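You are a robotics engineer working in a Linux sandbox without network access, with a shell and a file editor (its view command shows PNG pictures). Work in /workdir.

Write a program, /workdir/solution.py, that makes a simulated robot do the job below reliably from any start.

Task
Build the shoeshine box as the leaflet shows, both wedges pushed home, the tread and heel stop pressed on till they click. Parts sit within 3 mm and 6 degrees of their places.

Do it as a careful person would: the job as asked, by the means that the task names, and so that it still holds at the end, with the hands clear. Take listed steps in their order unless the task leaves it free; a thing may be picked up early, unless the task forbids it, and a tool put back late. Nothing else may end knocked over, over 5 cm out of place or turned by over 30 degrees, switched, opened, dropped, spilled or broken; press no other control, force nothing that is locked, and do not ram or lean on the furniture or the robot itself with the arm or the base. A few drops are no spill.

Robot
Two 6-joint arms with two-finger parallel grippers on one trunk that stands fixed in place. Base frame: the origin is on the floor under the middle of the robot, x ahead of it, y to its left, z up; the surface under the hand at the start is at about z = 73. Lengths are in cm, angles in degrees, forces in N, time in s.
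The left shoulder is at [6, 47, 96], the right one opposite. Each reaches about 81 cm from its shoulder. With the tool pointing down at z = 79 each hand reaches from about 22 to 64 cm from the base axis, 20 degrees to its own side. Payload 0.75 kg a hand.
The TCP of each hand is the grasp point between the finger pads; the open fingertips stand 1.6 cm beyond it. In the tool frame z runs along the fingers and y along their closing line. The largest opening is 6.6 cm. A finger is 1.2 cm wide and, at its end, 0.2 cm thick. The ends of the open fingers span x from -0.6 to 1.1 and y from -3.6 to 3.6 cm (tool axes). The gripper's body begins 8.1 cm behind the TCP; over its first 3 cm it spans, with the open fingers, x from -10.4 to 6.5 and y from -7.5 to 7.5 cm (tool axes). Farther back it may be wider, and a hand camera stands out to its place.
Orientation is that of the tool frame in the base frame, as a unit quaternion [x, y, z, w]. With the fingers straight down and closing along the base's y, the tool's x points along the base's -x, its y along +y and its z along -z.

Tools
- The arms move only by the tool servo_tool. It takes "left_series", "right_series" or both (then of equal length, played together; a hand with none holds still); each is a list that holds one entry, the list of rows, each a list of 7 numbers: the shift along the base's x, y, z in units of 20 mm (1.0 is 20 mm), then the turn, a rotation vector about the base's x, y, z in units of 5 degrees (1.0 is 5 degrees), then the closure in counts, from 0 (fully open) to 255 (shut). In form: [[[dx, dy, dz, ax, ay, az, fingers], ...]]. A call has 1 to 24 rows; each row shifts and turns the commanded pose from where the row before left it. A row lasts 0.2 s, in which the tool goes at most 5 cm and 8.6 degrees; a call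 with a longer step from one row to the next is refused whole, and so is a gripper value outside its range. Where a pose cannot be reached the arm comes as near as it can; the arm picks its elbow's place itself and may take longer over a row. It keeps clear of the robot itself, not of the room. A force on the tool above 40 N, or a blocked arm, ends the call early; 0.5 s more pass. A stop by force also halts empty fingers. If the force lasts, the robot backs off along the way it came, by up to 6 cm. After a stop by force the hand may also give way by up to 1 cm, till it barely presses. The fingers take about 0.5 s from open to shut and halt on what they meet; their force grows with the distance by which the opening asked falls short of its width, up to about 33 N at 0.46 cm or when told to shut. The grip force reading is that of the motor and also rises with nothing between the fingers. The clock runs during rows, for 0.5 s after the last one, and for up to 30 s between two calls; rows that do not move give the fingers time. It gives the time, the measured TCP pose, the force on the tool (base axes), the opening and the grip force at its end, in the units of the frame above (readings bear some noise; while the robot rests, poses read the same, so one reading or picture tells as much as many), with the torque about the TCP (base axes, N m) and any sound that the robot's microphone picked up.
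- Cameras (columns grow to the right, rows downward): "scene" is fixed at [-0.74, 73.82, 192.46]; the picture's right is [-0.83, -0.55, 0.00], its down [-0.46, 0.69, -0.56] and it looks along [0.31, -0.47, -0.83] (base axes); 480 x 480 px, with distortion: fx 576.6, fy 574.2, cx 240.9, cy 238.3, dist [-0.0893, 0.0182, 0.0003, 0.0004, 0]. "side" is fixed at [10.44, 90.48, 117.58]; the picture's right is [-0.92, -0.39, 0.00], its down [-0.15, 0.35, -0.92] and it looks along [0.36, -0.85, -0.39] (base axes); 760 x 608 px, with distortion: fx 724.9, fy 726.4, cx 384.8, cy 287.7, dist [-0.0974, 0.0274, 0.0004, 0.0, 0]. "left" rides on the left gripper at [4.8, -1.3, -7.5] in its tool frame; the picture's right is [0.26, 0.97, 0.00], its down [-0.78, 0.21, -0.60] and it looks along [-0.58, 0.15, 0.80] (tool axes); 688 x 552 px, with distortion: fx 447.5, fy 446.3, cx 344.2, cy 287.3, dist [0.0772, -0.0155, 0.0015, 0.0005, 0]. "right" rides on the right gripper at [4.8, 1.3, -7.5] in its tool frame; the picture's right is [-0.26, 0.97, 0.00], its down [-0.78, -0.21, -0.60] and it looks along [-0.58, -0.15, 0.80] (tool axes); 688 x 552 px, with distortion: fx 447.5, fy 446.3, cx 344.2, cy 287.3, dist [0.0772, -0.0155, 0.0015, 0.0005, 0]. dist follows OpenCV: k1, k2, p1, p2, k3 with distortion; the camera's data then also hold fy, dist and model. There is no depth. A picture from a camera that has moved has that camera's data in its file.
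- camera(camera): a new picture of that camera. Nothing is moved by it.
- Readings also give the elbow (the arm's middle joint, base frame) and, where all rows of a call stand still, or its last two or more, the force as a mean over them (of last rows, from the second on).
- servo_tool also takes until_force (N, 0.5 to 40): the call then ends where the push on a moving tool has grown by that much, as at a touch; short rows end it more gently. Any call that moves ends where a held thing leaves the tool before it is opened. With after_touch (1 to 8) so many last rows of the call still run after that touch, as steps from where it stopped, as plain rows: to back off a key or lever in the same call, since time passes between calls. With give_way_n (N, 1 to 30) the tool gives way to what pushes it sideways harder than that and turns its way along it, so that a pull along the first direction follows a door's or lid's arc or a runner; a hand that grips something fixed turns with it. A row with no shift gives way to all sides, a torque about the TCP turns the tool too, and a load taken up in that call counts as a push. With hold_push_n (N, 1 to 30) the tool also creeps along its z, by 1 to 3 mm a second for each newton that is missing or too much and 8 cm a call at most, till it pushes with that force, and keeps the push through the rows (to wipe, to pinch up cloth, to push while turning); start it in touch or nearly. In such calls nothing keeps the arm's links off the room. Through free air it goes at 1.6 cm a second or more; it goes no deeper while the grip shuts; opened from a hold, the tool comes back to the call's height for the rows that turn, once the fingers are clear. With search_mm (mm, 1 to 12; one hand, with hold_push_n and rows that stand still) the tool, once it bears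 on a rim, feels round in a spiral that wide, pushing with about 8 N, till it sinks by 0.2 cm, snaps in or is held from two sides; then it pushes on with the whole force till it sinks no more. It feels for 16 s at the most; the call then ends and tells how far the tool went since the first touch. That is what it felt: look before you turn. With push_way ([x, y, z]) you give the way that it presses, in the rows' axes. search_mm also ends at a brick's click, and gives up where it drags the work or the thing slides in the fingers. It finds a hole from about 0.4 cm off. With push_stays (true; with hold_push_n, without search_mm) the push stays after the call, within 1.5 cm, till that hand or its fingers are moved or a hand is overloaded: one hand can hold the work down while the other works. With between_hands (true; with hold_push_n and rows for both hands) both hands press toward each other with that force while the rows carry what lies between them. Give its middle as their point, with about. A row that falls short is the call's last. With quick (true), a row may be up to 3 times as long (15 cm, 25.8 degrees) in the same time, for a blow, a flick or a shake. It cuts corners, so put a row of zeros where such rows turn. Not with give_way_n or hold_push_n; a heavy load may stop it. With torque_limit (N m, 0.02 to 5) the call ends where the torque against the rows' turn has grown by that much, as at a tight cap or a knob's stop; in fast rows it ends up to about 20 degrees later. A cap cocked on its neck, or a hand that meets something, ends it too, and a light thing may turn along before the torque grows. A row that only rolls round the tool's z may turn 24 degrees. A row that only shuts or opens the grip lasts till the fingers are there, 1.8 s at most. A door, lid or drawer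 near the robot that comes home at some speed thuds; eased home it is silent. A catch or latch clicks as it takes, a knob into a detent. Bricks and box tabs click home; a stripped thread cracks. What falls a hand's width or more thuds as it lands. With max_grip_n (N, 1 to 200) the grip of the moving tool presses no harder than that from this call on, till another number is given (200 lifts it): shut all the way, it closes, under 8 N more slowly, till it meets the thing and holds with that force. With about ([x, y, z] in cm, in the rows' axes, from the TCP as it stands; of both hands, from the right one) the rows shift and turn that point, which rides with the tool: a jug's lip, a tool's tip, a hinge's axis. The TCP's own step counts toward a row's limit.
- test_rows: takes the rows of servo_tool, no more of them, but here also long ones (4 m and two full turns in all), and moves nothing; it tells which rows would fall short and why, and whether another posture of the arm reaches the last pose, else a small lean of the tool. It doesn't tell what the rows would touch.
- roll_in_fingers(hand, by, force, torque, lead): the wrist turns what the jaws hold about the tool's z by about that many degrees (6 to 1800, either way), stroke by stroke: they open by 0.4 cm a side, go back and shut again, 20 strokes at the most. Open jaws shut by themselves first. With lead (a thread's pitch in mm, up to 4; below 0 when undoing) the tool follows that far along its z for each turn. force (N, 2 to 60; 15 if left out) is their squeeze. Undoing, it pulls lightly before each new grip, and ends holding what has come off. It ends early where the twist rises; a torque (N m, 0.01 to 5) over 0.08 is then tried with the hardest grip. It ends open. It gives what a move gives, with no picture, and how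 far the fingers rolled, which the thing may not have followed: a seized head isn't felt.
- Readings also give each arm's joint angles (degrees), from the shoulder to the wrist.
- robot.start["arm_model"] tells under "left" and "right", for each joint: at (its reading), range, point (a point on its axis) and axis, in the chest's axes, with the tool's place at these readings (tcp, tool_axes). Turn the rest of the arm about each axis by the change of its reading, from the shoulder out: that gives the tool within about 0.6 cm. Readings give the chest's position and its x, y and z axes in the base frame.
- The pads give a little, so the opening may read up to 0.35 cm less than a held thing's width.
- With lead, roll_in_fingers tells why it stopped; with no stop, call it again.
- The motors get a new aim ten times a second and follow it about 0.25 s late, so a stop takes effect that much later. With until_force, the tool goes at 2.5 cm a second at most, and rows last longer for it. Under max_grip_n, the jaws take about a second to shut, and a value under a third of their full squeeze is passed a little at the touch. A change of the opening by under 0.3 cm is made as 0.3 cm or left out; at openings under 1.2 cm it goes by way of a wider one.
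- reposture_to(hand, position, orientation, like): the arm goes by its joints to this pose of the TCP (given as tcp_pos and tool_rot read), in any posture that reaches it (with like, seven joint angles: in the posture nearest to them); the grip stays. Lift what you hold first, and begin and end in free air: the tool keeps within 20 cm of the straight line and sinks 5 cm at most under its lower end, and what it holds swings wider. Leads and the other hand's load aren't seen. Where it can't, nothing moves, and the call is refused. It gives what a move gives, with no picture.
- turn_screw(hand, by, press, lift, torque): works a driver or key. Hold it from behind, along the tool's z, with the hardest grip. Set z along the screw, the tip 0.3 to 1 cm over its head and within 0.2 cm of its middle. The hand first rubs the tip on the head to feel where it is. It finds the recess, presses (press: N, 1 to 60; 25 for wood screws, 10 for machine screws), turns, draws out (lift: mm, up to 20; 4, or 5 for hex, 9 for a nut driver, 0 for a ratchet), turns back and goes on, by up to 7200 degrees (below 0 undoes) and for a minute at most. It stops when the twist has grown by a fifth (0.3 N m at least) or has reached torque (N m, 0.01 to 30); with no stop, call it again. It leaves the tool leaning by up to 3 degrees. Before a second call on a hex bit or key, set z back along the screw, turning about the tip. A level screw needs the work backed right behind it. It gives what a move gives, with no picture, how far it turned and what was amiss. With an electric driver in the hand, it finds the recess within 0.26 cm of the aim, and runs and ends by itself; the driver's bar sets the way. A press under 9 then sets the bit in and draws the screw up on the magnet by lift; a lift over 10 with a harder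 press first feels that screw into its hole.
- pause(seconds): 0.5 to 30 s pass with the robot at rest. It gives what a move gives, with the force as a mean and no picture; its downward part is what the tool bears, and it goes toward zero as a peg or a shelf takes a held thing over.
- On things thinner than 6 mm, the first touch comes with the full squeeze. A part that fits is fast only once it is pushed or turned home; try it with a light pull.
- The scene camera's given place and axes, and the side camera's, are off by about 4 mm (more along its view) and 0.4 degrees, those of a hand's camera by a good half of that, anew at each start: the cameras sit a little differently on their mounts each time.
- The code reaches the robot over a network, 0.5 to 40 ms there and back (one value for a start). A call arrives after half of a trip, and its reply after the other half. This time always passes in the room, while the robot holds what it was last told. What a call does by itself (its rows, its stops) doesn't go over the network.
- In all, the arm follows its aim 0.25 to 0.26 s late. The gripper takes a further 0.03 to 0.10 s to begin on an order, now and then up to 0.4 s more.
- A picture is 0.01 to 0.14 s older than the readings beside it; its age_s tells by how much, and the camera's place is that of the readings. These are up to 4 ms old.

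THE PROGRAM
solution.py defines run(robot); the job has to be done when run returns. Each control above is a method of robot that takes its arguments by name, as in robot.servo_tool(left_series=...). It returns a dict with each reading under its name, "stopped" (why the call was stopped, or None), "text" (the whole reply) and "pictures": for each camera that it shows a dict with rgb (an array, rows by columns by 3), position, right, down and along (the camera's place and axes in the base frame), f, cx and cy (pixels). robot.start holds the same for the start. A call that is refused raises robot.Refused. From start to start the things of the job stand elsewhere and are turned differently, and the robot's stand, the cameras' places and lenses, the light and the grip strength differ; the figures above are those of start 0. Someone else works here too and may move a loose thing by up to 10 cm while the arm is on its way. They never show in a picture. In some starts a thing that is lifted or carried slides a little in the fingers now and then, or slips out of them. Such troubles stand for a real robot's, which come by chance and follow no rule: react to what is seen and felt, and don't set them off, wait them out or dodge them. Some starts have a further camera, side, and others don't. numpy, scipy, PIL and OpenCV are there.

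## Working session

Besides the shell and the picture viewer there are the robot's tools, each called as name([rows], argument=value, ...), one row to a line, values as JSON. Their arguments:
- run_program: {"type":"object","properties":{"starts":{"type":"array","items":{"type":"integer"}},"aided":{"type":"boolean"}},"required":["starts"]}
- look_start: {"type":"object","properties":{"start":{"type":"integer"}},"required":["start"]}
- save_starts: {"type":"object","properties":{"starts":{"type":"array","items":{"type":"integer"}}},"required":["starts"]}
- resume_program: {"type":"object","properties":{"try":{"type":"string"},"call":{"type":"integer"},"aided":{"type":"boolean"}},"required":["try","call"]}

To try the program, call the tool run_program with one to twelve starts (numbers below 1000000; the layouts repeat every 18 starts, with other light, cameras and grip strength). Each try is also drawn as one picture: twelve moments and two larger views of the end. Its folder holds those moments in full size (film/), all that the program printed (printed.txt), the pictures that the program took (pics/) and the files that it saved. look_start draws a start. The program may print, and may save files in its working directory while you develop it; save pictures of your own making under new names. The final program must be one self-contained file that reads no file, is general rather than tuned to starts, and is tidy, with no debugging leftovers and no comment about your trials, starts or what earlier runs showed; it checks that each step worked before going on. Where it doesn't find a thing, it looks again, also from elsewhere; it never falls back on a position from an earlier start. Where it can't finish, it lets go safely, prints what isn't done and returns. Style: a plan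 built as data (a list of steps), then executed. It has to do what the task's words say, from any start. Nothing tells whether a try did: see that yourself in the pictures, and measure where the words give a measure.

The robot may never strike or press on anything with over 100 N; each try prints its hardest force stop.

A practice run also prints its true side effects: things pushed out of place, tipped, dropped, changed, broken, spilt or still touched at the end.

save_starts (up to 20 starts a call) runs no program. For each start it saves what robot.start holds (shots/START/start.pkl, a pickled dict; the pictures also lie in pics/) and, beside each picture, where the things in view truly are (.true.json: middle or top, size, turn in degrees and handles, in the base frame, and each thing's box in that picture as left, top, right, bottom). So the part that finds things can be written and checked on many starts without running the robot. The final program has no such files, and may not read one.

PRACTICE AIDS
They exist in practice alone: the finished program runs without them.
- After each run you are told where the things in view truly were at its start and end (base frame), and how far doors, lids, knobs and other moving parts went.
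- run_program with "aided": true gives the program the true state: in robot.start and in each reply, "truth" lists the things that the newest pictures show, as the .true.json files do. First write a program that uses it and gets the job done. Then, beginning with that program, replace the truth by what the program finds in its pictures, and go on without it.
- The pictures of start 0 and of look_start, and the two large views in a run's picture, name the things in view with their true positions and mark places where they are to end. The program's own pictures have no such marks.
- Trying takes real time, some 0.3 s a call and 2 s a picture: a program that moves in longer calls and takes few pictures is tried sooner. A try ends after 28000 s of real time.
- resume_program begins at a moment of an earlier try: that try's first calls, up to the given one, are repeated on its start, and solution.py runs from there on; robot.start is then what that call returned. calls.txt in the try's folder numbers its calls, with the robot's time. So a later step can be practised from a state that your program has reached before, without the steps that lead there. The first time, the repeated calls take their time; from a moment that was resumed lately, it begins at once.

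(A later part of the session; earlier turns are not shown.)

View /tmp/a.png

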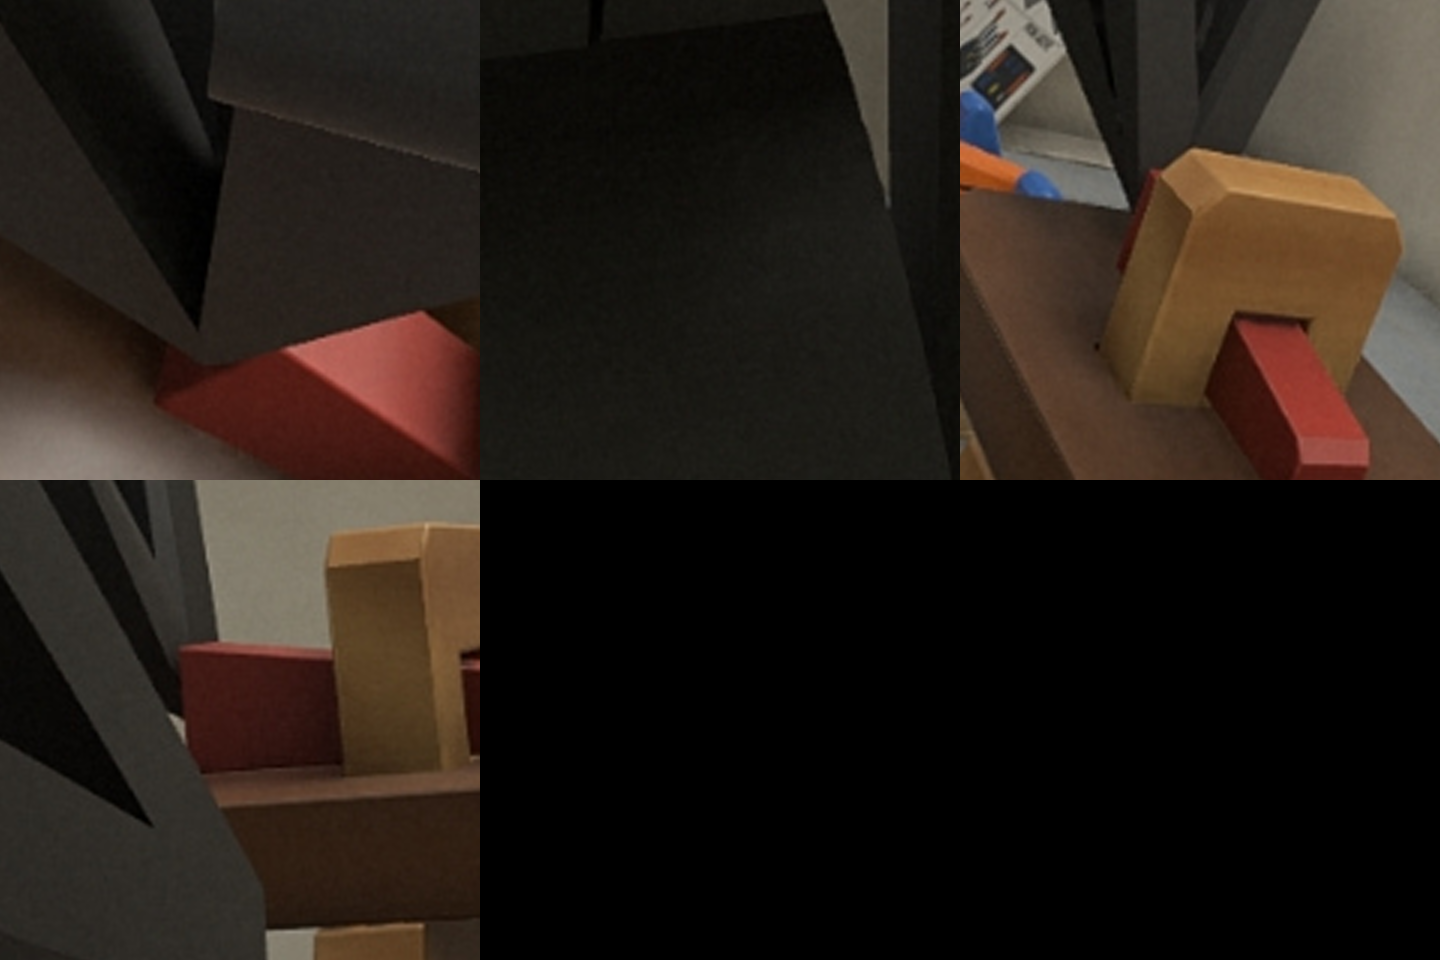

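```bash
cd /workdir; cat >> dev/lab.py <<'E'
def aims_of(L):
    """call number -> {side: commanded pose}, where it is known"""
    aim={h:None for h in SIDES}; out={}
    for i,(n,kw,r) in enumerate(L):
        if n=='reposture_to': aim[kw['hand']]=frame(Rotation.from_quat(kw['orientation']).as_matrix(),kw['position'])
        if n=='servo_tool':
            for h in SIDES:
                if h+'_series' in kw and aim[h] is not None:
                    for row in kw[h+'_series'][0]: aim[h]=nudged(aim[h],np.array(row[:6])*ROW_UNITS)
                    if r['stopped'] or any('out of reach' in k for k in r): aim[h]=None
            out[i]=dict(aim)
    return out
E
cat > /tmp/t.py <<'E'
exec(open('dev/lab.py').read())
for run in ('016_start17','016_start7'):
  L=readlog(f'runs/{run}/log.pkl'); A=aims_of(L)
  for h in SIDES:
    k=Linkage(h); D=[];T=[];I=[]
    for i,a in A.items():
        r=L[i][2]
        if a[h] is None or h+'_series' not in L[i][1] or i>1023: continue
        q=readq(r,h); tcp=np.array(r[h+'_tcp_pos']); J=k.twists(q,tcp)
        tau=np.degrees(J[:3].T@np.array(r[h+'_wrist_force']))/100+J[3:].T@np.array(r[h+'_torque'])
        load=-k.twists(q,carry(k.forward(q),-12*Z))[2]
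        D.append(k.solve(a[h])-q+SAG[0]+SAG[1]*load); T.append(tau); I.append(i)
    D=np.array(D);T=np.array(T);I=np.array(I)
    print(run,h,'slope',np.array([-np.polyfit(D[:,j],T[:,j],1)[0] for j in range(6)]),'corr',np.array([np.corrcoef(D[:,j],T[:,j])[0,1] for j in range(6)]))
    for i in (1015,1019,1023) if '17' in run else (904,908): print('  ',i,D[I==i],T[I==i],-T[I==i]/D[I==i])
E
python /tmp/t.py
```

```text
016_start17 left slope [ 1.16 -0.06  1.46  0.26  0.36  0.04] corr [-0.68  0.03 -0.34 -0.31 -0.09 -0.28]
   1015 [[ 2.45  0.2  -0.15  0.56 -0.24  0.19]] [[-1.72 -0.16  1.83 -0.85  0.63 -0.04]] [[ 0.7   0.79 12.54  1.52  2.64  0.19]]
   1019 [[ 4.    0.32 -0.31  0.58 -0.06  0.98]] [[-4.78 -0.95 -0.23 -1.11 -0.47 -0.03]] [[ 1.19  2.98 -0.73  1.9  -7.83  0.03]]
   1023 [[ 5.23  0.29 -0.52  1.36  0.08  0.7 ]] [[-6.54 -1.24 -1.05 -1.54 -1.   -0.13]] [[ 1.25  4.32 -2.01  1.13 12.53  0.19]]
016_start17 right slope [1.18 0.93 2.88 0.48 0.14 0.02] corr [-0.64 -0.41 -0.56 -0.44 -0.03 -0.11]
   1015 [[ 2.15 -0.04  0.06  0.75 -0.4   0.66]] [[-2.5   0.49  0.48 -1.02 -0.11 -0.08]] [[ 1.16 11.72 -7.39  1.35 -0.27  0.12]]
   1019 [[ 3.61 -0.17 -0.09  1.47 -0.15  0.04]] [[-5.21  0.57 -0.01 -1.43 -0.57  0.11]] [[ 1.44  3.29 -0.14  0.97 -3.91 -2.94]]
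   1023 [[ 3.92 -0.12 -0.22  1.67 -0.16  0.3 ]] [[-4.57  0.8   1.36 -1.73  0.1  -0.  ]] [[1.17 6.45 6.22 1.03 0.61 0.02]]
016_start7 left slope [1.17 0.1  1.6  0.46 0.83 0.02] corr [-0.59 -0.03 -0.32 -0.45 -0.18 -0.18]
   904 [[ 2.66  0.25 -0.79  1.38  0.23 -0.11]] [[-2.92  0.18  2.9  -1.49  0.95 -0.12]] [[ 1.09 -0.74  3.66  1.08 -4.17 -1.09]]
   908 [[ 4.3   0.19 -0.75  1.76  0.28 -0.24]] [[-5.79 -0.51 -0.98 -1.46 -1.11 -0.1 ]] [[ 1.35  2.71 -1.31  0.83  3.97 -0.43]]
016_start7 right slope [1.28 0.66 2.71 0.43 0.81 0.02] corr [-0.65 -0.33 -0.51 -0.38 -0.18 -0.17]
   904 [[ 2.96  0.21 -0.53  1.32  0.76 -0.47]] [[-4.81 -0.15 -2.15 -1.27 -2.03 -0.08]] [[ 1.63  0.72 -4.03  0.96  2.66 -0.16]]
   908 [[ 4.29  0.27 -0.17  1.47  0.14 -0.24]] [[-6.51 -0.96 -3.04 -1.26 -2.2   0.05]] [[  1.52   3.55 -18.43   0.86  15.88   0.19]]
```

```bash
cd /workdir; cat > /tmp/t.py <<'E'
exec(open('dev/lab.py').read())
shop,_=restore('runs/016_start7/ck926.pkl')
a,b=shop.arms
for arm in (a,b): print(arm.q,arm.tool[:3,3],arm.tool[:3,2],arm.opening,strain(arm.q),shop.scene.room(arm,arm.q[None],arm.opening,shop.scene.things))
print(ball_gap(bulk(a,a.q),bulk(b,b.q)))
p=stepped(a,[a.q,PARK]); print(shop.scene.room(a,p,a.opening,shop.scene.things)); print(ball_gap(bulk(a,p),bulk(b,b.q)))
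print(route(shop.scene,b,PARK,a) is None)
E
python /tmp/t.py
```

```text
[ 77.04  41.8   68.51 -59.83  56.35 130.88] [33.86 -8.22 92.87] [ 0.82 -0.19 -0.54] 6.59 0.0 [4.]
[ 39.83  40.18  61.97  53.99  66.02 -12.7 ] [42.22  2.85 96.94] [-0.22  0.77 -0.6 ] 6.59 0.0 [3.47]
3.712611272787848
[3.14 2.57 3.39 4.   4.   4.   4.   4.   4.   4.   4.   4.   4.   4.   4.   4.   4.   4.   4.   4.   4.   4.   4.   4.   4.   4.   4.   4.   4.   4.  ]
[ 1.   -1.9  -4.49 -6.57 -6.23 -3.83 -1.53  1.05  3.31  5.57  7.93 10.31 12.67 14.99 17.26 19.45 21.48 23.46 25.38 27.22 29.   30.71 32.35 33.92 35.42 36.85 38.21 39.39 40.43 41.4 ]
False
```

```bash
cd /workdir; cat > src/65_pressing.py <<'E'


# ---------------------------------------------------------------- pressing parts home

TOPS = {TREAD: (0, 0, 0.8), HEEL: (0, 0, 1.4)}


@dataclass
class Push:
    """A hand that pushes a part along a way, from the pose in which it begins to."""
    arm: Arm
    part: Thing
    start: np.ndarray
    way: np.ndarray

    @property
    def gone(self):
        return (carry(self.arm.tool, TIP * Z) - carry(self.start, TIP * Z)) @ self.way


def lean_on(rig, pushes, forces, enough):
    """Pushes with both hands at once, with one force after the other, till that is enough; then eases off."""
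    try:
        for force in forces:
            aims = {push.arm: [push.arm.aim_to_push(shifted(push.start, push.gone * push.way), force * push.way)] * 3
                    for push in pushes}
            short = rig.play(aims)
            note("  lean", force, [round(p.gone, 2) for p in pushes], [(carry(p.arm.tool, TIP * Z) - carry(p.start, TIP * Z)) for p in pushes], [rig.reply[p.arm.side + "_wrist_force"] for p in pushes], rig.heard[-2:], short)
            if short or enough():
                break
    finally:
        rig.play({push.arm: [push.arm.aim_for(push.arm.q)] * 3 for push in pushes})


def left_to_right(parts):
    return sorted(parts, key=lambda part: -part.middle[1])


def drive_wedges(shop):
    """Takes a wedge in each hand and pushes them toward each other, so that the box stays where it is."""
    rig, wedges, pushes, travels = shop.rig, left_to_right(shop.built(WEDGE)), [], []
    choices = [grasp for grasp in GRASPS[WEDGE] if grasp.width == 1.0]
    for arm in shop.arms:
        shop.park(arm)
    try:
        for arm, wedge in zip(shop.arms, wedges):
            other, home = rig.other(arm), target(shop, WEDGE, wedge.seat)
            way = home[:3, 0]
            shift = ((home - wedge.pose)[:3, 3] @ way + 0.2) * way
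            costs = hold_costs(shop.scene, arm, choices, wedge.pose[None], [shift], shop.scene.things)[0]
            postures = arm.solve(wedge.pose @ np.array([grasp.pose for grasp in choices]))
            costs[~(ball_gap(bulk(arm, postures), bulk(other, other.q)) > 3)] = np.inf
            if np.isinf(costs.min()):
                raise Trouble("no hand gets at the wedge")
            shop.reach_for(arm, wedge, choices[costs.argmin()])
            pushes.append(Push(arm, wedge, arm.tool, way))
            travels.append((home - wedge.pose)[:3, 3] @ way)
        note(" travels", travels)
        for push, travel in zip(pushes, travels):
            if travel > 0.5:
                rig.slide(push.arm, shifted(push.start, (travel - 0.4) * push.way), 0.3)
        lean_on(rig, pushes, (3, 6, 9, 12, 15, 18, 18, 18), lambda: sum(push.gone for push in pushes) > sum(travels) + 0.4)
    finally:
        for push in pushes:
            shop.let_go(push.arm)
    for wedge in wedges:
        wedge.home = abs(misfit(shop, wedge)[0, 0]) < 0.25
    if not all(wedge.home for wedge in wedges):
        raise Trouble("the wedges are not home")


def click_on(shop):
    """Presses on the tread and the heel stop at once with shut fingertips, so that the footrest stays level."""
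    rig, parts, pushes, obstacle = shop.rig, left_to_right(shop.built(TREAD, HEEL)), [], None
    for arm, part in zip(shop.arms, parts):
        shop.park(arm)
        start = best_poke(shop.scene, arm, part, carry(part.pose, TOPS[part.kind]), -Z, 1.0, obstacle)[1]
        if start is None:
            raise Trouble(f"no fingertip gets at the {part.kind.name}")
        pushes.append(Push(arm, part, start, -Z))
        obstacle = bulk(arm, arm.solve(np.array([start, backed(start, 5.5)]))).reshape(-1, 4)
        note(" poke", arm.side, start[:3, 2], start[:3, 1], arm.solve(start))
    for push in pushes:
        rig.grip(push.arm, 0)
        shop.travel(push.arm, backed(push.start, 5.5), 0.5)
    for push in pushes:
        rig.settle(push.arm, shifted(push.start, 0.6 * Z), within=(0.12, 0.12, 0.15), step=0.8)
    heard = len(rig.heard)
    try:
        rig.play({push.arm: push.arm.aims_along(rig.line(push.arm, push.start, 0.2), 1) for push in pushes})
        lean_on(rig, pushes, (5, 10, 15, 20, 24, 28, 28, 31, 31, 31), lambda: False)
    finally:
        rig.play({push.arm: push.arm.aims_along(rig.line(push.arm, shifted(push.start, Z), 0.4), 1) for push in pushes})
        for push in pushes:
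            rig.slide(push.arm, backed(push.arm.tool), 0.8)
    for part in parts:
        part.home = misfit(shop, part)[:, 2].max() < 0.2
    if not all(part.home for part in parts):
        raise Trouble("the tread or the heel stop is not home")
E
python - <<'E'
def sub(p,a,b):
    s=open(p).read(); assert a in s,(p,a); open(p,'w').write(s.replace(a,b))
sub('src/30_motion.py',"WIDEST = 6.6\n","STIFFNESS = np.array([1.25, 6.8, 8.0, 1.05, 2.0, 0.5])\nWIDEST = 6.6\n")
sub('src/30_motion.py',"    def aims_along(",'''    def aim_to_push(self, tool, force):
        """The pose to ask for, so that the fingertips push with a force while the tool stands in a pose."""
        q = self.solve(tool)
        torques = np.degrees(self.linkage.twists(q, carry(tool, TIP * Z))[:3]).T @ force / 100
        return self.aim_for(q + torques / STIFFNESS, np.clip((self.solve(shifted(tool, unit(force))) - q) / 0.4, -1, 1))

    def aims_along(''')
sub('src/30_motion.py','''        self.heard += [f"{key} {value}" for key, value in self.reply.items() if "sound" in key or "hear" in key]''',
'''        self.heard += [line for line in self.reply["text"].split("truth")[0].splitlines() if any(w in line for w in ("sound", "hear", "click", "thud"))]''')
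sub('src/50_workshop.py','''    def loose(self''','''    def built(self, *kinds):
        return [thing for thing in self.box if thing.kind in kinds]

    def loose(self''')
s=open('src/50_workshop.py').read()
old=s[s.index("    def travel(self"):s.index("    def picture(self")]
sub('src/50_workshop.py',old,'''    def move(self, arm, goal, elbow_room):
        """Goes to joint angles, after sending the other arm away if that is near or in the way, and free to go."""
        other = self.rig.other(arm)
        free = not (other.held and other.held.seat is not None)
        if not (self.go(arm, goal, 1, elbow_room if free else 1.0) or (free and self.go(other, PARK) and self.go(arm, goal, 1))):
            raise Trouble(f"the {arm.side} arm finds no way")

    def travel(self, arm, tool, elbow_room=7.0):
        self.move(arm, arm.solve(tool), elbow_room)

    def park(self, arm):
        if np.abs(arm.q - PARK).max() > 8:
            self.move(arm, PARK, 1.0)

''')
s=open('src/60_assembly.py').read()
old=s[s.index("            if self.left < joint.entry - 0.33:"):s.index("    def run(self):")]
sub('src/60_assembly.py',old,'''            if self.left < joint.entry - 0.33 and self.push_in():
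                return
        raise Trouble(f"the {self.kind.name} does not go in")

    def push_in(self):
        """Pushes on in short steps, and says whether the part got to where it is let go."""
        stalls, rest = 0, self.joint.rest
        while self.left > rest + 0.06 and stalls < 2:
            before = self.left
            self.rig.slide(self.arm, self.tool_at(max(before - 0.9, rest - 0.25 - 0.2 * stalls)), 0.3)
            note("  pushed", self.left, self.off.ravel(), self.rig.reply[self.arm.side + "_wrist_force"], self.rig.heard[-1:])
            stalls += self.left > before - 0.1
        return self.left < rest + self.joint.spare

''')
sub('src/60_assembly.py',"            self.enter()\n            self.push_in()\n","            self.enter()\n")
sub('src/60_assembly.py',"    rest: float = 0.0\n","    rest: float = 0.0\n    spare: float = 0.3\n")
sub('src/60_assembly.py',"5.4, 3.6, 0.8, X)","5.4, 3.6, 0.8, 1.0, X)")
sub('src/60_assembly.py',"(-2.2, 0, 0)], 2.8, 0.8)","(-2.2, 0, 0)], 2.8, 0.8, spare=0.6)")
sub('src/60_assembly.py',"(-1.3, 0, 0)], 2.8, 0.8)","(-1.3, 0, 0)], 2.8, 0.8, spare=0.6)")
sub('src/70_plan.py','''def pressing(name, *kinds):
    return Step(name, lambda shop: press_home(shop, *kinds),
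                lambda shop: sum(thing.home for thing in shop.box if thing.kind in kinds) == sum(kind.count for kind in kinds))
''','''def pressing(name, do, *kinds):
    return Step(name, do, lambda shop: sum(part.home for part in shop.built(*kinds)) == sum(kind.count for kind in kinds))
''')
sub('src/70_plan.py','"push the wedges home", WEDGE','"push the wedges home", drive_wedges, WEDGE')
sub('src/70_plan.py','heel stop", TREAD, HEEL','heel stop", click_on, TREAD, HEEL')
E
cat > dev/show.sh <<'E'
# usage: show.sh RUN [from_call] [extra grep -v pattern]
awk -v f=${2:-0} '($1+0>=f)||($1+0==0 && p){p=1;print}' /workdir/runs/$1/out.txt | grep -v "  fit\|hint\|at grasp\|  seen\|File\|\^\^\|~~\|closed${3:+\\|$3}" | cut -c1-${4:-190}
E
bash dev/b.sh "RESUME=('016_start17',994)\nPATIENCE=0"
```

```text
(no output)
```

resume_program(try="016_start17", call=994, aided=true)

```text
start 17: the program ran to its end; ended at 2286 s after 77 calls; force stops 0; side effects: none; picture: runs/017_start17/film.png
truly, at the start (base frame, cm): box floor middle [45.2, 8.3, 73.8], turned 102.0 degrees; red side board middle [24.9, 36.9, 77.3], turned -94.0 degrees; red side board middle [30.3, 36.5, 77.3], turned -94.0 degrees; divider middle [35.7, 36.2, 77.3], turned -94.0 degrees; divider middle [41.1, 35.8, 77.3], turned -94.0 degrees; end board middle [46.5, 35.4, 83.2], turned -94.0 degrees; end board middle [51.8, 35.1, 83.2], turned -94.0 degrees; bridge board middle [26.1, -1.1, 73.7], turned -88.0 degrees; red wedge middle [44.5, -10.3, 73.8], turned -175.0 degrees; pillar middle [48.0, -15.3, 75.8], turned -39.0 degrees; red wedge middle [33.3, -12.0, 73.8], turned 76.0 degrees; pillar middle [53.9, -12.1, 75.8], turned -167.0 degrees; footrest middle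 [27.0, -31.5, 73.6], turned -90.0 degrees; brass heel stop middle [32.9, -17.8, 73.7], turned 74.0 degrees; rubber tread middle [25.9, -23.7, 74.6], turned 63.0 degrees; board stand middle [38.4, 36.0, 74.6], turned -94.0 degrees
truly, at the end (base frame, cm): box floor middle [42.5, 3.2, 73.8], turned 94.0 degrees; red side board middle [36.4, 2.7, 78.2], turned 94.0 degrees; red side board middle [48.8, 3.6, 78.2], turned 94.0 degrees; divider middle [42.3, 6.9, 78.2], turned -176.0 degrees; divider middle [42.8, -0.6, 78.2], turned 4.0 degrees; end board middle [41.7, 14.7, 82.9], turned 4.0 degrees; end board middle [43.4, -8.2, 83.0], turned -176.0 degrees; bridge board middle [42.6, 3.3, 88.9], turned -86.0 degrees; red wedge middle [43.4, -8.0, 90.4], turned -86.0 degrees; pillar middle [48.0, -15.3, 75.8], turned -39.0 degrees; red wedge middle [41.7, 14.7, 90.4], turned 95.0 degrees; pillar middle [53.9, -12.1, 75.8], turned -167.0 degrees; footrest middle [27.0, -31.5, 73.6], turned -90.0 degrees; brass heel stop middle [34.6, -19.4, 73.7], turned 161.0 degrees; rubber tread middle [25.9, -23.7, 74.6], turned 63.0 degrees; timer knob middle [29.5, 58.0, 73.9], turned -40.0 degrees
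```

```bash
cd /workdir; bash dev/show.sh 017_start17
```

```text
 995 ==== checkpoint push the wedges home clock 2127.5 cpu 2
1017  travels [np.float64(0.5598779230921859), np.float64(0.7395087803609458)]
1020   lean 3 [np.float64(-0.04), np.float64(0.17)] [array([0.01, 0.04, 0.04]), array([ 0.04,  0.18, -0.01])] [[-1.4, 3.3, 1.4], [-12.9, -14.4, 0.2]] [] None
1021   lean 6 [np.float64(0.01), np.float64(0.31)] [array([-0.04, -0.01,  0.02]), array([ 0.01,  0.31, -0.06])] [[-8.9, 11.2, 0.3], [-2.7, -9.0, 2.1]] [] None
1022   lean 9 [np.float64(0.11), np.float64(0.43)] [array([-0.05, -0.12,  0.02]), array([-0.05,  0.43, -0.08])] [[-2.9, 10.0, -0.3], [-9.4, -17.9, 1.0]] [] None
1023   lean 12 [np.float64(0.22), np.float64(0.51)] [array([-0.08, -0.22,  0.01]), array([-0.04,  0.51, -0.09])] [[-7.5, 15.8, -1.5], [-5.2, -16.8, 1.9]] [] None
1024   lean 15 [np.float64(0.33), np.float64(0.59)] [array([-0.09, -0.34, -0.02]), array([-0.05,  0.59, -0.09])] [[-10.5, 19.9, -2.8], [-3.0, -18.3, 2.0]] [] None
1025   lean 18 [np.float64(0.39), np.float64(0.67)] [array([-0.08, -0.4 , -0.02]), array([-0.08,  0.67, -0.12])] [[-6.4, 21.0, 0.7], [-9.2, -27.6, 0.2]] [] None
1026   lean 18 [np.float64(0.44), np.float64(0.71)] [array([-0.09, -0.45, -0.03]), array([-0.07,  0.71, -0.11])] [[-8.2, 22.7, -0.5], [-12.7, -30.4, -0.3]] [] None
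1027   lean 18 [np.float64(0.48), np.float64(0.76)] [array([-0.09, -0.49, -0.03]), array([-0.07,  0.76, -0.11])] [[-7.6, 21.4, 0.4], [-10.7, -27.7, -1.3]] [] None
1040  MISFIT wedge [-0.2   0.04  0.09] [0.53 0.06 0.71]
1047  MISFIT wedge [ 0.03 -0.04  0.03] [-0.6   0.07 -0.13]
1047 ==== checkpoint put in the pillar no. 1 clock 2213.5 cpu 5
1055    found pillar 0.56 [ 47.69 -14.93  75.72] [ 0.   -0.01  1.  ]
1055  grasp right pillar 1.79 3.0 [-0.11  0.6  -0.79] [ 0.26  0.55 -0.79] [ 56.52  41.54  60.44   4.    40.15 -10.54]
put in the pillar no. 1: the fingers missed the pillar
1068 Traceback (most recent call last):
    pick_up(shop, part, transfer, pose)
    shop.take(transfer.arm, part, transfer.grasp)
    self.reach_for(arm, thing, grasp)
    raise Trouble(f"the fingers missed the {thing.kind.name}")
<run_path>.Trouble: the fingers missed the pillar

1068 ==== checkpoint end clock 2274.2 cpu 16
NOT DONE ['put in the pillar no. 1', 'put in the pillar no. 2', 'put in the footrest', 'put in the tread', 'put in the heel stop', 'press on the tread and the heel stop']
```

```bash
cd /workdir; wc -c src/*; ls runs | tail -20; cat dev/b.sh dev/show.sh
```

```text
  6531 src/00_geometry.py
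 10093 src/10_parts.py
  3493 src/15_body.py
 17456 src/20_vision.py
 16003 src/25_finding.py
  6979 src/30_motion.py
 13068 src/40_planning.py
 12492 src/50_workshop.py
 10879 src/55_making_room.py
 17012 src/60_assembly.py
  4605 src/65_pressing.py
  2063 src/70_plan.py
120674 total
008_start11
008_start12
008_start13
008_start14
008_start15
008_start16
008_start17
008_start9
009_start3
010_start0
010_start17
011_start17
012_start17
013_start7
013_start9
014_start9
015_start9
016_start17
016_start7
017_start17
# usage: b.sh "python statements for /tmp/opt.py"
cd /workdir; echo -e "$1" > /tmp/opt.py; python dev/build.py dev/logw.py dev/hooks.py dev/main.py /tmp/opt.py
# usage: show.sh RUN [from_call] [extra grep -v pattern]
awk -v f=${2:-0} '($1+0>=f)||($1+0==0 && p){p=1;print}' /workdir/runs/$1/out.txt | grep -v "  fit\|hint\|at grasp\|  seen\|File\|\^\^\|~~\|closed${3:+\\|$3}" | cut -c1-${4:-190}
```

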